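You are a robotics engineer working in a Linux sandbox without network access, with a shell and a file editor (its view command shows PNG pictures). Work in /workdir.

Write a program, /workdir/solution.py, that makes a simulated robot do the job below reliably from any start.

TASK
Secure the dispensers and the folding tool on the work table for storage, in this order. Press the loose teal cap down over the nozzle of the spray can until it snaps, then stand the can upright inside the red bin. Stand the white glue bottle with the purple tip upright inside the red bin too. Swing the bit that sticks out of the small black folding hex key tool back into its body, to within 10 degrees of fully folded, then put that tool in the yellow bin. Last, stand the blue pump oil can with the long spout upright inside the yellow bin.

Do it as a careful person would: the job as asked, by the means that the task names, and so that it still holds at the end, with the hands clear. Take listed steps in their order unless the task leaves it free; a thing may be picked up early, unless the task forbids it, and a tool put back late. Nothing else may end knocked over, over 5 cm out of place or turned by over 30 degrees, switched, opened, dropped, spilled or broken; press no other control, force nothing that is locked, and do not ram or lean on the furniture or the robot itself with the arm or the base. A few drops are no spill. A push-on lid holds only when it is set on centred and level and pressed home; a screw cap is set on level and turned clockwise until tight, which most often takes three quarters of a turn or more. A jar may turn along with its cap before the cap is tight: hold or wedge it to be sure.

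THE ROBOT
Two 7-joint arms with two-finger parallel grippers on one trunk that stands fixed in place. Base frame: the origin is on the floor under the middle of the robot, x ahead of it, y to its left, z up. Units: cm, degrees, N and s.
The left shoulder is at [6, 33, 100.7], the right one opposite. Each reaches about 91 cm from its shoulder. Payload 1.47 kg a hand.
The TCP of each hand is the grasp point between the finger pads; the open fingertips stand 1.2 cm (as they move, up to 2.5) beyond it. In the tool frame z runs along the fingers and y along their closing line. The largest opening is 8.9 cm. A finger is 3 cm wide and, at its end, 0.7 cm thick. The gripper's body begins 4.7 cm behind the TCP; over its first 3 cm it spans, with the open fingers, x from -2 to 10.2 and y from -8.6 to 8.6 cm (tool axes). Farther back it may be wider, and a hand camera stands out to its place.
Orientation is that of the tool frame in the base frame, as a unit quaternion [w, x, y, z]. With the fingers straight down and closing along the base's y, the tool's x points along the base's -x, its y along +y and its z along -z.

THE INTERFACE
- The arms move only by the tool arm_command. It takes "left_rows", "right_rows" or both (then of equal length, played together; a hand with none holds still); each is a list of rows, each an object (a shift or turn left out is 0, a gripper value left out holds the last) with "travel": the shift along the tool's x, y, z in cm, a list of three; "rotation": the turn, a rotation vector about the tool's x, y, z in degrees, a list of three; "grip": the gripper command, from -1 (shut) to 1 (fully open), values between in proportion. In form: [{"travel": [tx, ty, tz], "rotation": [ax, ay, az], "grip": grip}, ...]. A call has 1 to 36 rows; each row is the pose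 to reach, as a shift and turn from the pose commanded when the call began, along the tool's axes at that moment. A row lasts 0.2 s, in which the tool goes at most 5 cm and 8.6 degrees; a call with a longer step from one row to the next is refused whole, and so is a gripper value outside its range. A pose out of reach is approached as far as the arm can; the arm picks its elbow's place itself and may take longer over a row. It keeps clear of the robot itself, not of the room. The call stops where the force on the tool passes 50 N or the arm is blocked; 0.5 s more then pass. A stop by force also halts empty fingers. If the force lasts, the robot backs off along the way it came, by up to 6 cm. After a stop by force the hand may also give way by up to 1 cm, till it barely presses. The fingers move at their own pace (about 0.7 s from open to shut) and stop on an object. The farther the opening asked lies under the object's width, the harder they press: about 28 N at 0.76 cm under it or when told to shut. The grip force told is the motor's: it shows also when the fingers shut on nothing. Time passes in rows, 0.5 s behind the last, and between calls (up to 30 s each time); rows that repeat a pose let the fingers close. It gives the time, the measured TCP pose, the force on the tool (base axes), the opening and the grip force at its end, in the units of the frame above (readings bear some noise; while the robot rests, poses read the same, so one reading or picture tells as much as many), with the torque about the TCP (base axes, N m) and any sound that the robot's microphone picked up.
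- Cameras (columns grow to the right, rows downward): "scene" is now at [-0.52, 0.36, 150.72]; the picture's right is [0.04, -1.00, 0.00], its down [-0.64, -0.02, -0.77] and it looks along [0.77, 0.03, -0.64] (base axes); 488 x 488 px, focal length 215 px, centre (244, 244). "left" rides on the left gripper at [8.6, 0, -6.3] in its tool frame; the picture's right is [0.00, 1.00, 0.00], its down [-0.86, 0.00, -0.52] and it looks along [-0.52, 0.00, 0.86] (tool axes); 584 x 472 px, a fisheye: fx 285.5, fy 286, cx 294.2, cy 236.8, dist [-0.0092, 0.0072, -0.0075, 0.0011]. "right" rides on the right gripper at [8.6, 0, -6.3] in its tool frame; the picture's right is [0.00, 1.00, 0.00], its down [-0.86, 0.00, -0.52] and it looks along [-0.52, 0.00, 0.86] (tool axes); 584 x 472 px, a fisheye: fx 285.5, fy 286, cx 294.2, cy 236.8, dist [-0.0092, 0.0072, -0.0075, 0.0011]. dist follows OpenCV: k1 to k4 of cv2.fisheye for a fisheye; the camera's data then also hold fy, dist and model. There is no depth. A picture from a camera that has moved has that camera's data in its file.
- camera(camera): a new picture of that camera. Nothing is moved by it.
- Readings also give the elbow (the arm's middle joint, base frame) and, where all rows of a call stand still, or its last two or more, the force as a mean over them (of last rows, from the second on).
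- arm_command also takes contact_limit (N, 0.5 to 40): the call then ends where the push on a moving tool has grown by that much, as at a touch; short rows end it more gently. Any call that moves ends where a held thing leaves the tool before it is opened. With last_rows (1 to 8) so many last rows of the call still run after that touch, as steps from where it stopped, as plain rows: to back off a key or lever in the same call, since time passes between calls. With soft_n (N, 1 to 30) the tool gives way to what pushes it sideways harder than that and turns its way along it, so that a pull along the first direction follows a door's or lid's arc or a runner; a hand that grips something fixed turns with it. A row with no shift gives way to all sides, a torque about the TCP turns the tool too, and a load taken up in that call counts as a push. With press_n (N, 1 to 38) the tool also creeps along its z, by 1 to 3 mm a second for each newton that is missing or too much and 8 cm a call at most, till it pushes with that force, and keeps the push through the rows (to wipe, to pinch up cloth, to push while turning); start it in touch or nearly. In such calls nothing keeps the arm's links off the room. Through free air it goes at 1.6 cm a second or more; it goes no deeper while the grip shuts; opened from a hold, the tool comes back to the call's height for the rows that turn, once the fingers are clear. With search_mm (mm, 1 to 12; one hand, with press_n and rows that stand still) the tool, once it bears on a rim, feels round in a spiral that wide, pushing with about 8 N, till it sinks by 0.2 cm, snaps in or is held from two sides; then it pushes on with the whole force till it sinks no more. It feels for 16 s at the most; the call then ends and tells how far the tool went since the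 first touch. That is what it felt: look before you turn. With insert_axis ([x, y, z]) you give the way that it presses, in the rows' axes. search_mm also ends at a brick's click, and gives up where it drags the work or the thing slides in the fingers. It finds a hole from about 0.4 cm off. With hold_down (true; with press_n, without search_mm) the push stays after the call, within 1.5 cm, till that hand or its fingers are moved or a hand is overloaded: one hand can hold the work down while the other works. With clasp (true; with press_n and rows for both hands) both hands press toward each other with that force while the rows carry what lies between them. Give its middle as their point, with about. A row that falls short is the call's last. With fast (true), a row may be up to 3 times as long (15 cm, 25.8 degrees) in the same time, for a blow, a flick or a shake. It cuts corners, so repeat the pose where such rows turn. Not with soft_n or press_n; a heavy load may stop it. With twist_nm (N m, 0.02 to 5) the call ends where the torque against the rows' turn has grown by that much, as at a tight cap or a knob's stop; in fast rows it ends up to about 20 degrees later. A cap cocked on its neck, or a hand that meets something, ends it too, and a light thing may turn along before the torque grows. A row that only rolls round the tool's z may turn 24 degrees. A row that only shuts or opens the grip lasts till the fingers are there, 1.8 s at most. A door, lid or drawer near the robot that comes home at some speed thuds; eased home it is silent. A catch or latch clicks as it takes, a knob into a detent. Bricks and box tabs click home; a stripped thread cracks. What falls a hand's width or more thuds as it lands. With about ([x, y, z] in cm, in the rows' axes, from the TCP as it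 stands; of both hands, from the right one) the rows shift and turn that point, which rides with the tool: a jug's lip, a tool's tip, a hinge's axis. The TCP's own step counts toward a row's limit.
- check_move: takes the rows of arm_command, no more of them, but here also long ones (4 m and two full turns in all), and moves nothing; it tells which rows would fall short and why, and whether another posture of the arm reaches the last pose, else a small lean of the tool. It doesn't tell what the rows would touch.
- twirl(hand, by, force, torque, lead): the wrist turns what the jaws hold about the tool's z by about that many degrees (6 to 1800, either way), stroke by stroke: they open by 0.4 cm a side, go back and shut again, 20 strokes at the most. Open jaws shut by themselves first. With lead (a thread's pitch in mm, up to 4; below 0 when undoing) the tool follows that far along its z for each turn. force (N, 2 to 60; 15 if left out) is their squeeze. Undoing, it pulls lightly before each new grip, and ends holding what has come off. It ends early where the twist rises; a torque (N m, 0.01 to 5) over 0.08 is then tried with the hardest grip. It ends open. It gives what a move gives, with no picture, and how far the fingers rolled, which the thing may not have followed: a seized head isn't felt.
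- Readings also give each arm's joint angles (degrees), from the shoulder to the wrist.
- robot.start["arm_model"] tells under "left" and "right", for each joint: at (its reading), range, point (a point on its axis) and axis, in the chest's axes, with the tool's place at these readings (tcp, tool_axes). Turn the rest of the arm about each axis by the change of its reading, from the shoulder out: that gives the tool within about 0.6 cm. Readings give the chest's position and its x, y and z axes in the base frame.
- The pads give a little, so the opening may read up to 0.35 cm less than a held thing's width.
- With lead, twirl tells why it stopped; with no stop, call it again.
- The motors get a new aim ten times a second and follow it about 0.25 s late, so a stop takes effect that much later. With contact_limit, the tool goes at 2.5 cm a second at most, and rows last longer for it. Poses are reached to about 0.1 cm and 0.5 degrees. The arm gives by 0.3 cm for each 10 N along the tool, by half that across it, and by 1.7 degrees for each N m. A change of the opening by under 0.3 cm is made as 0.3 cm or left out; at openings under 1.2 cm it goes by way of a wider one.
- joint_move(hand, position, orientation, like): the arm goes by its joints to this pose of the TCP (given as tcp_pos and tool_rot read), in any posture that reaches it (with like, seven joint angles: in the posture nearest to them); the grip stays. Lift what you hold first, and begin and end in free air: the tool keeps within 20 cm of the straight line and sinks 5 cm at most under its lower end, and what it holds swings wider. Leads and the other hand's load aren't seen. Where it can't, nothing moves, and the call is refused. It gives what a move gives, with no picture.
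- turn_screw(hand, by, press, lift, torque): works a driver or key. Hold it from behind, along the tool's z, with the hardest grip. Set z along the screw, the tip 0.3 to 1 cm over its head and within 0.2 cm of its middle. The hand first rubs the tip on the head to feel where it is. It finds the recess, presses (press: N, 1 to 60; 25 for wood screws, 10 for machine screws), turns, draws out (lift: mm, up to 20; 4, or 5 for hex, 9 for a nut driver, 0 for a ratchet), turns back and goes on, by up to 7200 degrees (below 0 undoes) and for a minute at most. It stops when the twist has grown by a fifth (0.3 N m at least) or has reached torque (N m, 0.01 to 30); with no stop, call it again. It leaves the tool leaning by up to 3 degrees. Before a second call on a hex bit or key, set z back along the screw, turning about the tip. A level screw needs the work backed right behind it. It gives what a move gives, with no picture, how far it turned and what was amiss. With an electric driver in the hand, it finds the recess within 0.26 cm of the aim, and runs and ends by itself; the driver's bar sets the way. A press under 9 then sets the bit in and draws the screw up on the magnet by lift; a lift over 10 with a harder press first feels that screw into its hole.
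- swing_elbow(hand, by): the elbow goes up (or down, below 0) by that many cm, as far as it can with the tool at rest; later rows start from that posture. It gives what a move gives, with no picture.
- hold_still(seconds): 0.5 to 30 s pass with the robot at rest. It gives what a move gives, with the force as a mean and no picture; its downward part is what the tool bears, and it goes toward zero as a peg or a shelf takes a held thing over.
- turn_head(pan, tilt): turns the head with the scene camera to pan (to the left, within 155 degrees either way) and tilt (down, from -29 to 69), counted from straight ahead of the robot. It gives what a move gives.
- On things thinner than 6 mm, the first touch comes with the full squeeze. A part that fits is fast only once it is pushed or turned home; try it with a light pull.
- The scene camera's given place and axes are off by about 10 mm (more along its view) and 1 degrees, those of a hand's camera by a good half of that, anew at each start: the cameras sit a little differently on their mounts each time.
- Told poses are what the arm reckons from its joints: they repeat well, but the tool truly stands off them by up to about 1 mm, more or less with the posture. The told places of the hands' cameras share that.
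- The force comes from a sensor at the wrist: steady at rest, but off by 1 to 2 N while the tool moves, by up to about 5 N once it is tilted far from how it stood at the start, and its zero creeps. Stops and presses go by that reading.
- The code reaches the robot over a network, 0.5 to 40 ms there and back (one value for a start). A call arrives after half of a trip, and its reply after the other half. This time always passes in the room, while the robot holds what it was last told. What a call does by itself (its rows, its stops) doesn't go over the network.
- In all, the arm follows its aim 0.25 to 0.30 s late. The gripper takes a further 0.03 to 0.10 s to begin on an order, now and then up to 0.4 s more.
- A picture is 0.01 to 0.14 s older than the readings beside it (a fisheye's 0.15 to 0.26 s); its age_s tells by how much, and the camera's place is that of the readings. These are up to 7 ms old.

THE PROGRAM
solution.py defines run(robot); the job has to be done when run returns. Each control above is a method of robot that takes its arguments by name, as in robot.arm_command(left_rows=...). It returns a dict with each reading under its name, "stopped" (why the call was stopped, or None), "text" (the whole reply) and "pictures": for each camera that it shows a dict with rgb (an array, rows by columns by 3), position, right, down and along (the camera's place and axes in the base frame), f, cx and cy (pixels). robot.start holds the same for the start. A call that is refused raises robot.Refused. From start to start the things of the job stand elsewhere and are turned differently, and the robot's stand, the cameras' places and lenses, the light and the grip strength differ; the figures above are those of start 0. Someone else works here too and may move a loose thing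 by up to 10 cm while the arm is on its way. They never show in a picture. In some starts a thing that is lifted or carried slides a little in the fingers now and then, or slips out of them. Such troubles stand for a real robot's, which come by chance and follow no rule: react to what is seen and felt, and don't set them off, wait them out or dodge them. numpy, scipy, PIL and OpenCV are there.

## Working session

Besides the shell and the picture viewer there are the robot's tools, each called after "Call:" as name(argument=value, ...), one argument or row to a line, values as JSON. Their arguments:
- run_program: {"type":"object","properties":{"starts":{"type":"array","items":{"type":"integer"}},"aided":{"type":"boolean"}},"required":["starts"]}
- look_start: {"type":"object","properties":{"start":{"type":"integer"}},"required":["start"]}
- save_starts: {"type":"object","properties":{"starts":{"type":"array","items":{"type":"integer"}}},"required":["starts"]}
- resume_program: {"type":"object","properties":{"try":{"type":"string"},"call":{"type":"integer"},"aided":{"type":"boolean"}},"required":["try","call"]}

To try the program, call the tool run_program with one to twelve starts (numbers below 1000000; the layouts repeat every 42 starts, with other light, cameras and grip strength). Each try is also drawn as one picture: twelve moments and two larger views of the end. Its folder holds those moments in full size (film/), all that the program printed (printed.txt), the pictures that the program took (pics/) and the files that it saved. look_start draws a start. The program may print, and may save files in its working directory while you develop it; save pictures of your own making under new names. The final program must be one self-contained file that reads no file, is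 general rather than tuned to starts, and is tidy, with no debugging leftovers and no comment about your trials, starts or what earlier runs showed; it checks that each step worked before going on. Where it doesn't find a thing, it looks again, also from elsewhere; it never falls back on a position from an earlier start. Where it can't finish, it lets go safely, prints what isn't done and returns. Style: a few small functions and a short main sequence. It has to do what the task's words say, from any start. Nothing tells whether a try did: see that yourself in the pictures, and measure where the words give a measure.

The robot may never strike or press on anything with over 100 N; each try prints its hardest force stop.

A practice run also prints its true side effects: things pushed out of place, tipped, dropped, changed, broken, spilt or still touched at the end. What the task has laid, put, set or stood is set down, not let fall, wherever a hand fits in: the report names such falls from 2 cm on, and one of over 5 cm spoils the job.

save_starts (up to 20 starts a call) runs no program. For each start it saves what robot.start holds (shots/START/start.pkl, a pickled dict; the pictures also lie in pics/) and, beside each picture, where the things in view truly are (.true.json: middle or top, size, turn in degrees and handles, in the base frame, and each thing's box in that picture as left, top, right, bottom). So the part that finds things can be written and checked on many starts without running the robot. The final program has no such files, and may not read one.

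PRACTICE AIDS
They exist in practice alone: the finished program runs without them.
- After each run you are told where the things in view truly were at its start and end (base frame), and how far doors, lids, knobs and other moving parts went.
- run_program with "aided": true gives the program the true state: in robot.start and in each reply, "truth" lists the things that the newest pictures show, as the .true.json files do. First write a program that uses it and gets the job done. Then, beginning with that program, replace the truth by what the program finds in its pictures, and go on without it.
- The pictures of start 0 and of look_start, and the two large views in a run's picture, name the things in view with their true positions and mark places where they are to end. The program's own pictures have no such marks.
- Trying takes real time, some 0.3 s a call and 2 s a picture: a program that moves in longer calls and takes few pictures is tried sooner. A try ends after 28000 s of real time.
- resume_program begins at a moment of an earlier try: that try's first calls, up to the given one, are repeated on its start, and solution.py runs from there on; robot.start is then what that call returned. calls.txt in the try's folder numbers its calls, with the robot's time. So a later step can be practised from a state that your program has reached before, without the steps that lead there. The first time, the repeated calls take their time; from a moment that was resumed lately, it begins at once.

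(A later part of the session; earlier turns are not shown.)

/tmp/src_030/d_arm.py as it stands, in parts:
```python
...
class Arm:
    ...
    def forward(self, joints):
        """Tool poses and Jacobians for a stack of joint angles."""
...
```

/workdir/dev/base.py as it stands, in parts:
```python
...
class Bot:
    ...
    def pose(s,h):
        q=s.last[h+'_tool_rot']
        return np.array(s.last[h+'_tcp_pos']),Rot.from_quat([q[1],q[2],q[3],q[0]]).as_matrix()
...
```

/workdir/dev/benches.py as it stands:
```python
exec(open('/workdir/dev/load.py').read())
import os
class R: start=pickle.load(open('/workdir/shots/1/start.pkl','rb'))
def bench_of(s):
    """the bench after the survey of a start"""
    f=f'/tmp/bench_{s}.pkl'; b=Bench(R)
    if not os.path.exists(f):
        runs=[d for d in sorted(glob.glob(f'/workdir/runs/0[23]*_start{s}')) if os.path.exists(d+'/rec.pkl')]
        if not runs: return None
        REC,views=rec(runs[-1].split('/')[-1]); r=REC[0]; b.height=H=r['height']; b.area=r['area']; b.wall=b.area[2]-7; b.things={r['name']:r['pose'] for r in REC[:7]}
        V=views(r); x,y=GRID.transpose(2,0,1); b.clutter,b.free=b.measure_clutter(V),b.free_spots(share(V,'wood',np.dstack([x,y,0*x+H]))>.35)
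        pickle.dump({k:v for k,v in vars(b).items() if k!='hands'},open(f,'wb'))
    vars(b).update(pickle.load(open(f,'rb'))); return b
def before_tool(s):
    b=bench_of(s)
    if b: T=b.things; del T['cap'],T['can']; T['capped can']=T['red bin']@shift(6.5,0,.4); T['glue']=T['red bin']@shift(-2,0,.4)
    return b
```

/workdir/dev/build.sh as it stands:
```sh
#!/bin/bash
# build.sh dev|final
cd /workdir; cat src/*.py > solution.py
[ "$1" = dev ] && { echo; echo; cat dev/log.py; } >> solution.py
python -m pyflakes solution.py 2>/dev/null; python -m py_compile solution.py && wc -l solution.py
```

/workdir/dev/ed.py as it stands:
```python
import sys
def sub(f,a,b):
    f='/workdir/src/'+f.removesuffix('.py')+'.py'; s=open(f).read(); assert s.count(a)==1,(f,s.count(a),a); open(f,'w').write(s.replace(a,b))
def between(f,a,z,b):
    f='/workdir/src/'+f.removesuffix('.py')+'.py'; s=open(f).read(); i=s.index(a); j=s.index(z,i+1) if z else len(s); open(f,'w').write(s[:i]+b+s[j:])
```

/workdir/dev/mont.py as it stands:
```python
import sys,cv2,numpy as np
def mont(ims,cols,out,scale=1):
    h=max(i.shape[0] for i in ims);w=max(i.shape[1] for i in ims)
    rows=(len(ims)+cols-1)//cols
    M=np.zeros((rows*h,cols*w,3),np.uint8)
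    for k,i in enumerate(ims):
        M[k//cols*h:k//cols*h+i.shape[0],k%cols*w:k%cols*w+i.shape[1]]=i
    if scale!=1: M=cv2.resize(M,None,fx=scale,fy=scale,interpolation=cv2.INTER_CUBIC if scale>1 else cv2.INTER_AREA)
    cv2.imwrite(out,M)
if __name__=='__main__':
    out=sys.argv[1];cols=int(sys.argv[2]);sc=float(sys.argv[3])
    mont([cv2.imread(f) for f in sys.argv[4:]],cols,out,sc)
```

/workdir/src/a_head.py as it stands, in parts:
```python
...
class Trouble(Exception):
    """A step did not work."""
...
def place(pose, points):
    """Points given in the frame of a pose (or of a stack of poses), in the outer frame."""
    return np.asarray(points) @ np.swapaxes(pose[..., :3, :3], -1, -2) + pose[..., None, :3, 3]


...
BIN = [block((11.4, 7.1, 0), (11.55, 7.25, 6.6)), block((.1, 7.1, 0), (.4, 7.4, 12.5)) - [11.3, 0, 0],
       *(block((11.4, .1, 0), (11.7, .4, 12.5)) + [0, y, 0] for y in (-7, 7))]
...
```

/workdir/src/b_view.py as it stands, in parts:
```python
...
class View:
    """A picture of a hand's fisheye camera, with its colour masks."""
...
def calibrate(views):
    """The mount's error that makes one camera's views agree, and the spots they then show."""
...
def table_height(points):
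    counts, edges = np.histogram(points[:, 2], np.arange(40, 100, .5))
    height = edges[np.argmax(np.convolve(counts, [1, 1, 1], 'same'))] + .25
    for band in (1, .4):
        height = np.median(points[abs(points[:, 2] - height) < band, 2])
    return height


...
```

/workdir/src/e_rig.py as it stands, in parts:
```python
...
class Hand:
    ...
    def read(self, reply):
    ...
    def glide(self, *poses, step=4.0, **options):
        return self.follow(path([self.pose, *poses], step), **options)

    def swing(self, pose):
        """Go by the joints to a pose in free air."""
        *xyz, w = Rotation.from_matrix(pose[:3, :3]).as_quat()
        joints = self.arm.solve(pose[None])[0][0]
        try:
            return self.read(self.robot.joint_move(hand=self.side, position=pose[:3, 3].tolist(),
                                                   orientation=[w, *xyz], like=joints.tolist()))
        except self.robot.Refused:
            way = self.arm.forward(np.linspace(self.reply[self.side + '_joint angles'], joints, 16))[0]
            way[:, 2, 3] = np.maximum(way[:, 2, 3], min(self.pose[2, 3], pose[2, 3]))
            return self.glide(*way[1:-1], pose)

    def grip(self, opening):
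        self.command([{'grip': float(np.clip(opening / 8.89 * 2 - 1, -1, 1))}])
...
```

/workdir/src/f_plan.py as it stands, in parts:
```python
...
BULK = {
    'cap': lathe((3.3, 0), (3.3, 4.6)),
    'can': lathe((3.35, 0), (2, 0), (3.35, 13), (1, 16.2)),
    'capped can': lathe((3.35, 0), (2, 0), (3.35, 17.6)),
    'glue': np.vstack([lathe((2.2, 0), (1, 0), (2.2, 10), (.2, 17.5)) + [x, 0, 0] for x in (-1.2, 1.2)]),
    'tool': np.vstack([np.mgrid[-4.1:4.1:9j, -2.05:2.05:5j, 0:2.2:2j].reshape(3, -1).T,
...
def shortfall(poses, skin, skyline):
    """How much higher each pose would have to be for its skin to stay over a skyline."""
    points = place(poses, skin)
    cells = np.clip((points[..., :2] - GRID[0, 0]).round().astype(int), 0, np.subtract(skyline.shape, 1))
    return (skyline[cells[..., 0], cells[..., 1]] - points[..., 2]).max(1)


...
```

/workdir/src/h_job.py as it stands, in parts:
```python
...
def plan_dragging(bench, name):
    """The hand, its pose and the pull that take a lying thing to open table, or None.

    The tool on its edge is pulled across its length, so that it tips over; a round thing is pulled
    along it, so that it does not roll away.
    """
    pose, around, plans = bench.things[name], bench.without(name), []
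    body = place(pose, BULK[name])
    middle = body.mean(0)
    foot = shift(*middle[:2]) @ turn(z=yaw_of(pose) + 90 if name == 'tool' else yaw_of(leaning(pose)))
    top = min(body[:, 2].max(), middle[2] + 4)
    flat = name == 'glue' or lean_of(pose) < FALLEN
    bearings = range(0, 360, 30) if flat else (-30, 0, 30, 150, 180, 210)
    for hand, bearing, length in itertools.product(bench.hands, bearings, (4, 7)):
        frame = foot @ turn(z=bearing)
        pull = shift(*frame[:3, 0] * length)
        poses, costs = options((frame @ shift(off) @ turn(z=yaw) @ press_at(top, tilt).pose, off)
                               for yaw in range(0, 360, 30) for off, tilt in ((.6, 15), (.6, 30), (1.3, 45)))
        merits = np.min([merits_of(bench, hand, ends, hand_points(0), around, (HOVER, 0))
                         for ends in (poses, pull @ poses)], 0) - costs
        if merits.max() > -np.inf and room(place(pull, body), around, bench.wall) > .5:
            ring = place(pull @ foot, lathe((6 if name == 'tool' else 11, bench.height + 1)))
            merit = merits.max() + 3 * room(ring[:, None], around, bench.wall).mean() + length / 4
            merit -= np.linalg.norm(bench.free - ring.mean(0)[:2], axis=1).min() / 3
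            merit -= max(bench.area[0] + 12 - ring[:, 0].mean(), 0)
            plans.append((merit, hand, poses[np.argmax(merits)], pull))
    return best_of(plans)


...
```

```bash
cd /workdir; head -30 runs/035_start12/log.txt | cut -c1-200; head -16 runs/035_start12/calls.txt; ls runs/035_start12/pics | head -8; sed -n 1,200p src/b_view.py
```

```text
[13 18s]   !! joint_move stopped (left hand): the force on the tool passed its limit  
[16 21s]   !! joint_move stopped (left hand): the force on the tool passed its limit  
[19 24s]   !! joint_move stopped (left hand): the force on the tool passed its limit  
[22 28s]   !! joint_move None thud, thud
[23 29s]   !! hold_still None thud, thud
[29 39s]   !! joint_move stopped (right hand): the force on the tool passed its limit 
[32 41s]   !! joint_move stopped (right hand): the force on the tool passed its limit 
[41 54s]   !! joint_move None thud
[43 54s]   see red bin n10 q 0.00 [91.8  68.6  71.55] face 0.00/0.00 yaw 66 tilt 0  err [ 30.2 107.4] -38.0 ttilt 89
[43 54s]   see yellow bin n10 q 0.00 [91.8  68.6  71.55] face 0.00/0.00 yaw 66 tilt 0  err [64.   1.8] -122.0 ttilt 89
[43 54s]   see oil can n10 q 0.00 [51.   -6.6  71.55] face 0.00/0.00 yaw 0 tilt 0  err [-11.19  51.21] 44.0 ttilt 0
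[43 54s]   see glue n10 q 0.18 [50.27 -1.59 71.55] face 0.22/0.22 yaw 143 tilt 0  err [16.97 63.01] 54.9 ttilt 90
[43 54s]   see cap n10 q 0.23 [56.98 23.37 71.55]   err [-0.52 -2.33] ttilt 0
[43 54s]   see can n10 q 0.12 [76.8  25.3  71.55]   err [18. -0.] ttilt 90
[43 54s]   see tool n10 q 0.69 [68.15 11.44 71.55] face 0.68/0.23 yaw 143 tilt 0 bit 0.52 keys 0.04 tbit 178.0  err [-0.25  0.24] -6.8 ttilt 1
[43 54s] height 71.55 area [ 51.  106.   -6.6  70. ] free 52 [array([0.03, 0.3 , 0.54, 0.14, 0.19, 0.07]), array([-0.49,  0.03, -0.47, -0.67,  1.58, -0.04])]
[50 66s]   see can n2 q 0.27 [81.45 27.84 71.55]  moved 5.3 err [22.65  2.54] ttilt 90
[56 71s]   see can n4 q 0.21 [58.47 17.75 71.55]  moved 19.8 err [-0.33 -7.55] ttilt 90
[87 102s]   see can n10 q 0.32 [59.37 19.23 71.55]  moved 18.5 err [ 0.57 -6.07] ttilt 90
[94 110s]   see can n2 q 0.34 [59.13 19.25 71.55]  moved 0.2 err [ 0.33 -6.05] ttilt 90
[100 116s]   see can n4 q 0.34 [59.11 19.44 71.55]  moved 0.3 err [ 0.31 -5.86] ttilt 90
Traceback (most recent call last):
  File "solution.py", line 1704, in run
    try: _run(Spy(robot))
         ~~~~^^^^^^^^^^^^
  File "solution.py", line 1737, in _run
    b.locate(n)
    ~~~~~~~~^^^
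  File "solution.py", line 1065, in locate
    raise Trouble(f'the {name} cannot be found')
1 1.0 s arm_command
2 1.8 s arm_command
3 5.3 s joint_move
4 9.8 s joint_move
5 10.8 s hold_still
6 10.8 s camera
7 12.3 s joint_move
8 13.3 s hold_still
9 13.3 s camera
10 14.8 s joint_move
11 15.8 s hold_still
12 15.8 s camera
13 18.4 s joint_move
14 19.5 s hold_still
15 19.5 s camera
16 21.0 s joint_move
000_left.json
000_left.png
000_right.json
000_right.png
000_scene.json
000_scene.png
008_left.json
008_left.png


# ---------------------------------------------------------------- pictures

class View:
    """A picture of a hand's fisheye camera, with its colour masks."""

    def __init__(self, picture, mount, opening, load=None):
        self.picture = picture
        self.focal = np.array([picture['f'], picture['fy']])
        self.centre = np.array([picture['cx'], picture['cy']])
        axes = np.column_stack([picture[key] for key in ('right', 'down', 'along')])
        self.told = shift(*picture['position'])
        self.told[:3, :3] = Rotation.from_matrix(axes).as_matrix()
        self.remount(mount)
        self.rgb = cv2.GaussianBlur(picture['rgb'].astype(np.float32) / 255, (0, 0), .7)
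        self.seen = self.unhidden(opening, load)
        self.masks = self.colours()

    def remount(self, mount):
        """Correct the told camera pose by the mount's error (a shift and a turn)."""
        self.pose = self.told @ shift(*mount[:3]) @ turn(*mount[3:])
        self.origin = self.pose[:3, 3]

    def bend(self, angle):
        return angle * np.polyval([*self.picture['dist'][::-1], 1], angle ** 2)

    def lens(self, local):
        radius = np.hypot(local[..., 0], local[..., 1]) + 1e-9
        angle = np.minimum(np.arctan2(radius, local[..., 2]), 1.5)
        return local[..., :2] * (self.bend(angle) / radius)[..., None] * self.focal + self.centre - .5

    def project(self, points):
        return self.lens((points - self.origin) @ self.pose[:3, :3])

    def rays(self, pixels):
        flat = (pixels + .5 - self.centre) / self.focal
        radius = np.linalg.norm(flat, axis=-1, keepdims=True) + 1e-9
        angles = np.linspace(0, 1.5, 600)
        angle = np.interp(radius, self.bend(angles), angles)
        return np.concatenate([flat / radius * np.sin(angle), np.cos(angle)], -1) @ self.pose[:3, :3].T

    def unhidden(self, opening, load):
        """Where the picture shows neither the lens's rim nor the hand or the points of its load."""
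        rows, columns = self.rgb.shape[:2]
        seen = np.zeros((rows, columns), np.float32)
        cv2.circle(seen, tuple(int(c) for c in self.centre), 290, 1, -1)
        seen[int(.87 * rows):] = 0
        camera = shift(8.65, 0, -6.3) @ turn(y=-31.2) @ turn(z=90)
        for part in [*hand_parts(opening)[:6], *([] if load is None else [load])]:
            pixels = self.lens(place(np.linalg.inv(camera), part)).astype(np.int32)
            cv2.fillConvexPoly(seen, cv2.convexHull(pixels), 0)
        return cv2.erode(seen, np.ones((19, 29), np.uint8))

    def colours(self):
        hue, saturation, value = cv2.split(cv2.cvtColor(self.rgb, cv2.COLOR_RGB2HSV))
        hue = (hue + 40) % 360 - 40
        masks = {name: (hue > low) & (hue <= high) & (saturation > least) & (value > .06)
                 for name, (low, high, least) in HUES.items()}
        level, depth = (np.median(x[masks['wood']]) if masks['wood'].any() else .5 for x in (value, saturation))
        in_bin, tint, light = (cv2.medianBlur(np.uint8(255 * x), 91) / 255
                               for x in (masks['yellow'], saturation, value))
        tinted = (in_bin > 0) & ((value < .58 * light) | (saturation < .72 * tint))
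        masks['grey'] = (saturation < .33) | (value < .3 * level) | tinted
        masks['dark'] = (saturation < .42) & (value < .7 * level) | tinted & (value < light)
        masks['pale'] = (saturation < .72 * depth) & (value > .6 * level)
        masks['tin'] = masks['pale'] | masks['teal']
        return {name: mask * self.seen for name, mask in masks.items()}


def sample(image, pixels):
    pixels = pixels.astype(np.float32)
    return cv2.remap(image, pixels[..., 0], pixels[..., 1], cv2.INTER_LINEAR)


def share(views, colour, points):
    """For a 2-D array of points: in what share of the views each has this colour."""
    hits, seen = 0, .2
    for view in views:
        pixels = view.project(points)
        hits = hits + sample(view.masks[colour], pixels)
        seen = seen + sample(view.seen, pixels)
    return hits / seen


def matches(views):
    """Pairs of views with the pixels that show the same spots."""
    sift = cv2.SIFT_create(2500, contrastThreshold=.015, enable_precise_upscale=True)
    features = []
    for view in views:
        grey = cv2.createCLAHE(3, (6, 6)).apply(cv2.cvtColor(view.picture['rgb'], cv2.COLOR_RGB2GRAY))
        keys, marks = sift.detectAndCompute(grey, view.seen.astype(np.uint8))
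        features.append((view, np.array([key.pt for key in keys]), marks))
    for (a, at_a, marks_a), (b, at_b, marks_b) in itertools.combinations(features, 2):
        good = [(m.queryIdx, m.trainIdx) for m, n in cv2.BFMatcher().knnMatch(marks_a, marks_b, k=2)
                if m.distance < .75 * n.distance]
        if len(good) > 5:
            i, j = np.transpose(good)
            _, miss, far = triangulate(a, b, at_a[i], at_b[j])
            keep = (abs(miss) < 12) & (far > 12) & (far < 150)
            yield a, b, at_a[i[keep]], at_b[j[keep]]


def triangulate(a, b, pixels_a, pixels_b):
    """Where rays meet, by how many pixels they miss each other, and how far away."""
    ray_a, ray_b, base = a.rays(pixels_a), b.rays(pixels_b), b.origin - a.origin
    normal = np.cross(ray_a, ray_b)
    square = (normal ** 2).sum(1) + 1e-9
    far_a = (np.cross(base, ray_b) * normal).sum(1) / square
    far_b = (np.cross(base, ray_a) * normal).sum(1) / square
    points = (a.origin + ray_a * far_a[:, None] + b.origin + ray_b * far_b[:, None]) / 2
    miss = normal @ base / np.sqrt(square) / np.hypot(far_a, far_b) * a.focal[0]
    return points, miss, np.minimum(far_a, far_b)


def calibrate(views):
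    """The mount's error that makes one camera's views agree, and the spots they then show."""
    pairs = list(matches(views))

    def misses(mount):
        for view in views:
            view.remount(mount)
        return np.concatenate([triangulate(*pair)[1] for pair in pairs] + [mount / 2])

    mount = np.zeros(6)
    for scale in (2, .5):
        mount = least_squares(misses, mount, loss='cauchy', f_scale=scale).x
    agree = abs(misses(mount)[:-6]) < 1
    return mount, np.vstack([triangulate(*pair)[0] for pair in pairs])[agree]


def table_height(points):
    counts, edges = np.histogram(points[:, 2], np.arange(40, 100, .5))
    height = edges[np.argmax(np.convolve(counts, [1, 1, 1], 'same'))] + .25
    for band in (1, .4):
        height = np.median(points[abs(points[:, 2] - height) < band, 2])
    return height


# ---------------------------------------------------------------- finding things

def stencil(length, width, yaw, cell):
    """Filters that take the mean of a cut's inside and of the rim round it."""
    half = int((np.hypot(length, width) + 2) / cell)
    x, y = np.mgrid[-half:half + 1, -half:half + 1] * cell
    c, s = np.cos(np.radians(yaw)), np.sin(np.radians(yaw))
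    along, across = abs(c * x + s * y) - length, abs(c * y - s * x) - width
    out = np.hypot(x, y) - width if length == width else np.maximum(along, across)
    inside, rim = out < 0, (out > .3) & (out < 1.8)
    ends, sides = rim & (along > across), rim & (along <= across)
    return inside / inside.sum(), (ends / ends.sum() + sides / sides.sum()) / 2


def search(name, views, height, area, taken):
    """Upright poses in an area (x from, x to, y from, y to) that suit the views, the best first."""
    cell, solid = (.8, 4) if 'bin' in name else (.4, 0)
    x, y = np.meshgrid(np.arange(*area[:2], cell), np.arange(*area[2:], cell), indexing='ij')
    cuts = [(*(share(views, tint, np.dstack([x, y, 0 * x + height + z])) for tint in (colour, 'wood')), size)
            for colour, z, *size in CUTS[name]]

    def score(yaw, own, table, size):
        inside, rim = stencil(*size, yaw, cell)
        return cv2.filter2D(own, -1, inside - rim) - solid * cv2.filter2D(table, -1, inside)

    yaws = np.arange(0, 180 if 'tool' in name or 'bin' in name else 1, 6)
    scores = np.array([sum(score(yaw, *cut) for cut in cuts) for yaw in yaws])
    for pose in taken:
        scores[:, np.hypot(x - pose[0, 3], y - pose[1, 3]) < 4.5] = -np.inf
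    least = scores.max() - .5 * abs(scores.max())
    for _ in range(4):
        k, i, j = np.unravel_index(np.argmax(scores), scores.shape)
        if scores[k, i, j] >= least:
            yield shift(x[i, j], y[i, j], height) @ turn(z=yaws[k])
        alike = abs((yaws - yaws[k] + 90) % 180 - 90) < 45
        scores[alike[:, None, None] & (np.hypot(x - x[i, j], y - y[i, j]) < 5)] = -np.inf


def blobs(views, colour, radius, height, area):
    """The middles of the blobs of a colour and size over an area, the plainest first."""
    points = np.moveaxis(np.mgrid[area[0]:area[1], area[2]:area[3], height + 1:height + 19], 0, -1)
    own = share(views, colour, points.reshape(len(points), -1, 3)).reshape(points.shape[:3]) ** 3
    scores = gaussian_filter(own, radius / 2) - gaussian_filter(own, radius)
    for _ in range(3):
        middle = points.reshape(-1, 3)[np.argmax(scores)]
        scores[np.linalg.norm(points - middle, axis=3) < 6] = -1
        yield middle


def scatter(points, dice, count=70):
    """Random points just under the surface of a convex part."""
    faces = points[ConvexHull(points).simplices]
    sizes = np.linalg.norm(np.cross(faces[:, 1] - faces[:, 0], faces[:, 2] - faces[:, 0]), axis=1)
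    chosen = dice.choice(faces, count, p=sizes / sizes.sum()) * dice.dirichlet([1, 1, 1], count)[..., None]
    return .95 * chosen.sum(1) + .05 * points.mean(0)


def search_fallen(name, views, height, area):
    """Leaning or lying poses in which a thing's parts cover their colours, found by random trials."""
    def score(poses):
        own = [share(views, tint, place(poses, points)).mean(1) for tint, points in parts]
```

View /workdir/runs/035_start12/film.png

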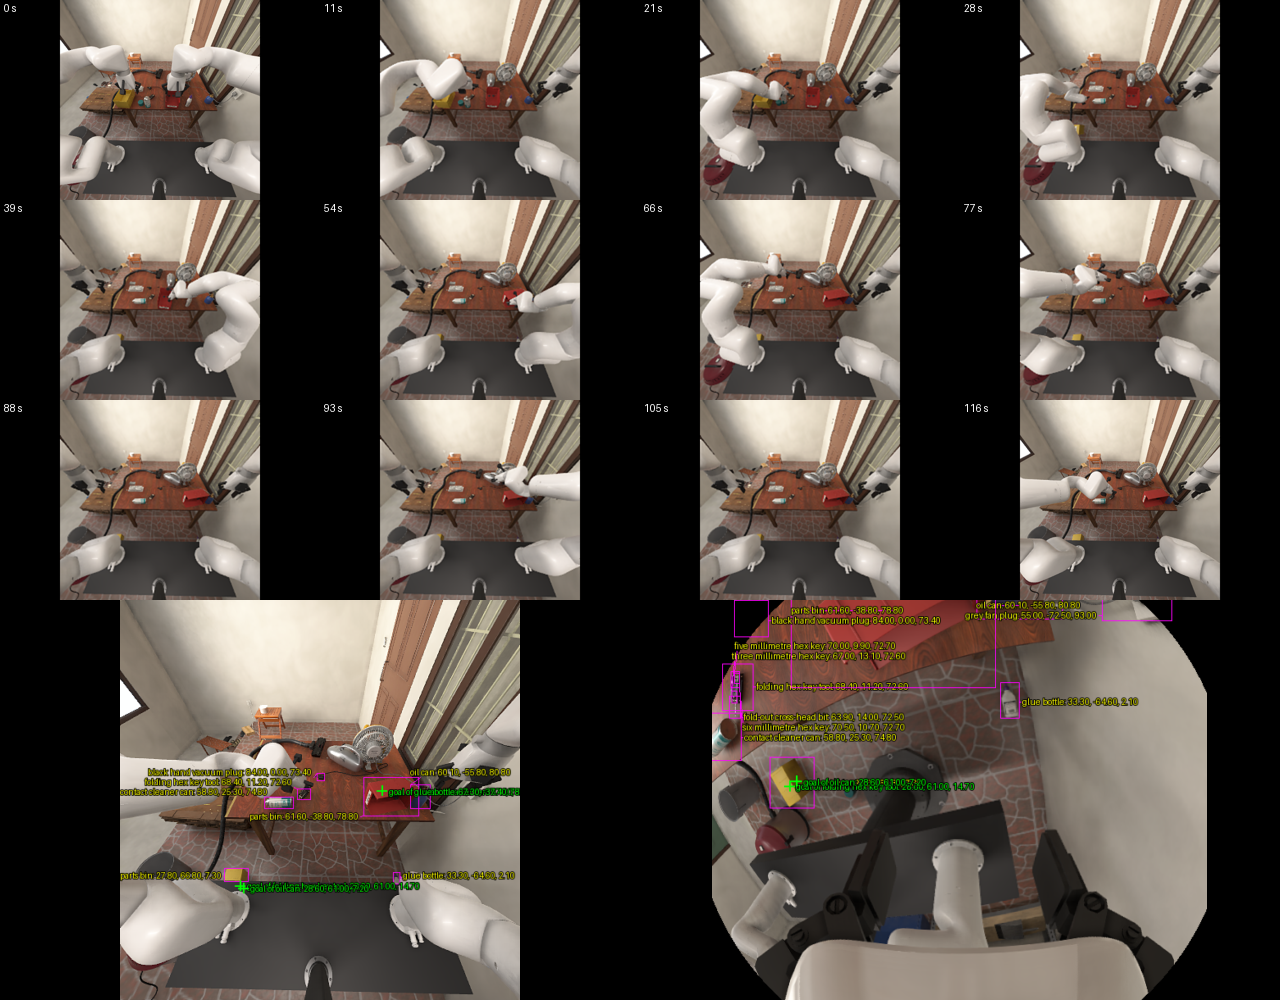

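```bash
cd /workdir; ls runs/035_start12/pics | head -14 | tr '\n' ' '; cat runs/035_start12/pics/008_left.json | head -c 700; cat > dev/t_first.py <<'EOF'
exec(open('/workdir/dev/load.py').read())
import json,os
from PIL import Image
def first(run):
    V=[]
    for f in sorted(glob.glob(f'/workdir/runs/{run}/pics/*_left.json'))[1:4]:
        p=json.load(open(f)); p['rgb']=np.array(Image.open(f[:-4]+'png').convert('RGB')); V.append(View(p,np.zeros(6),8.9))
    return V
if __name__=='__main__':
  for run in sys.argv[1:]:
    V=first(run); m,P=calibrate(V)
    c,e=np.histogram(P[:,2],np.arange(-10,100,2.))
    print(run,m.round(2),len(P),round(table_height(P),1),{int(a):int(b) for a,b in zip(e,c) if b>2})
EOF
python dev/t_first.py 035_start12 032_start12
```

```text
000_left.json 000_left.png 000_right.json 000_right.png 000_scene.json 000_scene.png 008_left.json 008_left.png 011_left.json 011_left.png 015_left.json 015_left.png 018_left.json 018_left.png {"position": [43.44, 10.01, 122.14], "right": [-0.0014, -1.0, -0.0057], "down": [-0.9977, 0.0018, -0.0685], "along": [0.0685, 0.0057, -0.9977], "f": 285.5, "cx": 294.2, "cy": 236.8, "fy": 286.0, "dist": [-0.0092, 0.0072, -0.0075, 0.0011], "model": "fisheye", "age_s": 0.233}035_start12 [-0.2   0.06 30.46  0.18  0.32 -0.37] 1198 42.3 {-4: 3, 0: 8, 2: 19, 4: 15, 6: 3, 40: 74, 42: 161, 44: 9, 46: 13, 48: 9, 50: 7, 64: 24, 76: 4}
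032_start12 [ 1.07 -0.04  0.13 -0.07  0.32 -0.01] 1193 71.9 {-6: 4, -4: 27, -2: 338, 0: 376, 2: 59, 4: 12, 10: 4, 28: 3, 30: 6, 32: 19, 34: 12, 70: 160, 72: 81, 74: 12, 76: 11, 78: 4, 80: 7, 82: 6, 84: 4, 94: 23}
```

```bash
cd /workdir; grep -h -E '!! (refused )?joint_move' runs/0[0-3]*/log.txt | cut -d']' -f2 | cut -c1-110 | sort | uniq -c | sort -rn | head; grep -l -E '!! (refused )?joint_move' runs/0[0-3]*/log.txt; python - <<'EOF'
exec(open('dev/ed.py').read())
sub('b_view.py',"mount = least_squares(misses, mount, loss='cauchy', f_scale=scale).x","mount = least_squares(misses, mount, bounds=(-2, 2), loss='cauchy', f_scale=scale).x")
EOF
grep -h ' height ' runs/0[23]*/log.txt | sed 's/.*free [0-9]* //; s/array//g; s/[][(),]/ /g' | python -c "
import sys,numpy as np
a=np.array([[float(x) for x in l.split()] for l in sys.stdin]).reshape(-1,6); print(len(a),a.std(0).round(2),np.sort(abs(a),0)[-4:].round(2))"
cat > dev/t_first2.py <<'EOF'
__name__='x'
exec(open('/workdir/dev/t_first.py').read())
for run in sys.argv[1:]:
    V=first(run)
    if len(V)<3 or abs(V[0].origin[0]-43.4)>1: continue
    m,P=calibrate(V); c=np.convolve(np.histogram(P[:,2],np.arange(40,100,.5))[0],[1,1,1],'same'); z=np.arange(40,99.5,.5)
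    print(run,m.round(1),round(table_height(P),1),c.max(),c[abs(z-71.5)>4].max(),flush=True)
EOF
python dev/t_first2.py $(cd runs; ls -d 035* 032* 02[0-9]* | awk -F_start '!s[$2]++ || /^03/') | awk '{print}' | cut -c1-90
```

```text
     33    !! refused joint_move it found no way there; nothing moved
      3    !! joint_move stopped (left hand): the force on the tool passed its limit  
      2    !! joint_move stopped (right hand): the force on the tool passed its limit 
      1    !! joint_move None thud, thud
      1    !! joint_move None thud
runs/017_start1/log.txt
runs/019_start1/log.txt
runs/019_start10/log.txt
runs/019_start4/log.txt
runs/021_start1/log.txt
runs/022_start1/log.txt
runs/022_start15/log.txt
runs/025_start10/log.txt
runs/026_start0/log.txt
runs/026_start14/log.txt
runs/026_start17/log.txt
runs/026_start19/log.txt
runs/026_start21/log.txt
runs/026_start23/log.txt
runs/026_start24/log.txt
runs/030_start16/log.txt
runs/035_start12/log.txt
188 [0.32 0.34 0.63 0.3  0.33 0.37] [[0.78 0.76 1.62 0.7  0.71 1.1 ]
 [0.8  0.78 1.63 0.71 0.86 1.11]
 [0.96 0.79 1.67 0.71 1.03 1.12]
 [1.04 0.8  1.68 0.72 1.58 1.14]]
020_start1 [ 0.4  0.  -0.2  0.1 -0.3  1. ] 71.3 110 19
020_start2 [-0.1  0.1 -0.1 -0.1  0.1 -0.7] 70.7 126 19
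020_start4 [ 0.2  0.  -0.  -0.1 -0.3  0.1] 71.1 76 16
020_start7 [ 0.  -0.  -0.  -0.   0.1 -0. ] 72.1 124 20
022_start12 [ 0.1 -0.1 -0.1  0.   0.3 -0.2] 72.2 230 26
022_start13 [-0.   0.1 -0.2 -0.2 -0.1  0.8] 71.8 426 9
022_start15 [ 2.  -0.   0.1 -0.  -0.  -0.3] 71.6 186 19
022_start16 [ 0.   0.   0.  -0.   0.4  0. ] 71.8 176 24
022_start6 [-0.2  0.1 -0.3 -0.   0.  -0.2] 72.1 399 7
023_start10 [ 0.1 -0.  -0.  -0.1 -0.3  0.3] 72.5 119 27
023_start11 [-0.5  0.  -0.   0.1 -0.5  0.3] 71.3 118 22
023_start3 [ 2.   0.  -0.   0.3 -0.6 -0.4] 71.1 103 14
023_start5 [ 0.2 -0.  -0.   0.3 -0.  -0.3] 71.7 80 15
023_start8 [ 0.1  0.  -0.1  0.1 -0.1 -0.4] 71.7 147 17
023_start9 [-0.1  0.  -0.  -0.4  0.1 -0.6] 71.8 231 19
026_start0 [ 0.2  0.  -0.2  0.7 -0.  -0.8] 72.6 86 22
026_start14 [-2.   0.  -0.1 -0.3 -0.1  0.5] 73.3 104 24
026_start17 [-0.   0.   0.  -0.   0.2  0.2] 72.7 349 38
026_start18 [-0.1  0.  -0.  -0.2  0.1 -0.4] 71.7 409 7
026_start19 [-0.   0.   0.  -0.  -0.  -0.1] 71.8 222 10
026_start20 [ 0.   0.   0.2  0.   0.3 -0. ] 70.4 166 9
026_start21 [-0.1  0.  -0.1  0.  -0.8  0.3] 72.0 76 24
026_start22 [-0.1 -0.1  0.2  0.2  0.  -0.2] 72.1 147 14
026_start23 [ 0.   0.2  0.3 -0.  -0.9  0.2] 71.0 142 25
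026_start24 [ 0.3  0.  -0.   0.  -0.2 -0.2] 73.1 199 27
032_start0 [ 0.1 -0.  -0.  -0.  -0.1 -0.8] 71.7 95 21
032_start1 [ 0.1  0.2  0.3  0.  -0.2  1.1] 71.0 146 19
032_start12 [ 1.1 -0.   0.1 -0.1  0.3 -0. ] 71.9 215 23
032_start13 [-0.1  0.  -0.  -0.1  0.   0.8] 71.7 452 6
032_start14 [-2.  -0.  -0.1  0.  -0.1  0.5] 73.4 103 16
032_start17 [-0.1  0.1 -0.2 -0.1  0.3  0.3] 72.9 309 27
032_start18 [ 0.5  0.1 -0.3  0.1  0.1 -0.6] 72.0 406 17
032_start19 [ 0.2  0.   0.  -0.1  0.  -0. ] 71.8 267 15
032_start26 [-0.1 -0.1  0.2  0.1 -0.  -0.4] 71.7 205 16
032_start30 [-0.2  0.  -0.1  0.   0.5  0. ] 71.9 356 11
032_start5 [-0.   0.   0.1  0.  -0.1 -0.4] 71.6 95 11
032_start6 [-0.  -0.   0.   0.  -0.1 -0.1] 71.8 433 9
035_start12 [-2.  -0.   2.  -0.5  0.3 -0. ] 69.9 218 24
035_start18 [ 0.2 -0.   0.  -0.   0.1 -0.5] 71.7 455 9
035_start26 [ 2.   0.  -0.1  0.2 -0.1 -0.4] 72.0 187 34
```

```bash
cd /workdir; python - <<'EOF'
exec(open('dev/ed.py').read())
sub('b_view.py',"bounds=(-2, 2)","bounds=(-2.5, 2.5)")
sub('e_rig.py',"""        try:
            return self.read(self.robot.joint_move(hand=self.side, position=pose[:3, 3].tolist(),
                                                   orientation=[w, *xyz], like=joints.tolist()))
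        except self.robot.Refused:
            way = self.arm.forward(np.linspace(self.reply[self.side + '_joint angles'], joints, 16))[0]
            way[:, 2, 3] = np.maximum(way[:, 2, 3], min(self.pose[2, 3], pose[2, 3]))
            return self.glide(*way[1:-1], pose)
""","""        try:
            stopped = self.read(self.robot.joint_move(hand=self.side, position=pose[:3, 3].tolist(),
                                                      orientation=[w, *xyz], like=joints.tolist()))
        except self.robot.Refused:
            way = self.arm.forward(np.linspace(self.reply[self.side + '_joint angles'], joints, 16))[0]
            way[:, 2, 3] = np.maximum(way[:, 2, 3], min(self.pose[2, 3], pose[2, 3]))
            stopped = self.glide(*way[1:-1], pose)
        if stopped and 'force' in stopped:
            raise Trouble(f'the {self.side} arm has met something on its way')
        return stopped
""")
sub('h_job.py',"""            merit -= max(bench.area[0] + 12 - ring[:, 0].mean(), 0)
""","""            merit -= max(bench.area[0] + 12 - ring[:, 0].mean(), 0)
            merit -= 2 * shortfall(pull[None], body, bench.height + bench.clutter)[0]
""")
EOF
cat > dev/t_clut.py <<'EOF'
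exec(open('/workdir/dev/benches.py').read())
ims=[]
for s in map(int,sys.argv[1:]):
    b=bench_of(s); im=cv2.applyColorMap(np.uint8(np.clip(b.clutter*25,0,255)),cv2.COLORMAP_VIRIDIS)
    for x,y in b.free: im[int(x-10),int(y+90)]=(255,255,255)
    for n,p in b.things.items():
        for q in place(p,BULK[n] if n in BULK else np.vstack(BIN)): im[int(q[0]-10),int(q[1]+90)]=(0,0,255)
    ims.append(cv2.resize(im[::-1,::-1][20:85,10:140],None,fx=4,fy=4,interpolation=cv2.INTER_NEAREST))
cv2.imwrite('/tmp/a.png',np.vstack([np.hstack(ims[i:i+2]) for i in range(0,len(ims),2)]))
EOF
python dev/t_clut.py 18 5 12 17 26 30
```

```text
(no output)
```

View /tmp/a.png

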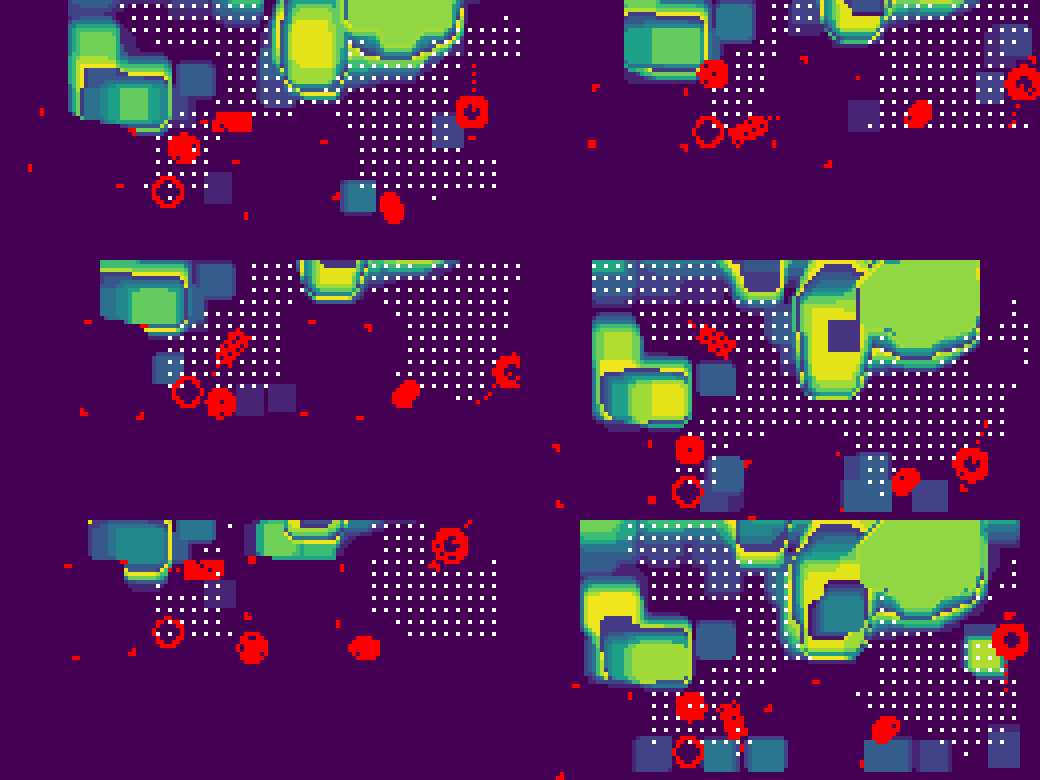

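```bash
cd /workdir; dev/build.sh dev; cat > dev/sum.sh <<'EOF'
#!/bin/bash
# sum.sh RUN : the notable lines of each log
for d in /workdir/runs/$1_start*; do echo "== $(basename $d) $(tail -1 $d/log.txt)"; grep -E '!!|raised|fold False|drag |stand_up|make_room|set_down False|put_home False|press_cap False|Traceback' $d/log.txt | grep -v -E 'snap|(carry|set_down|put_aside|put_home|pick) raised Lost' | cut -c1-130; done
EOF
chmod +x dev/sum.sh
```

```text
1734 solution.py
```

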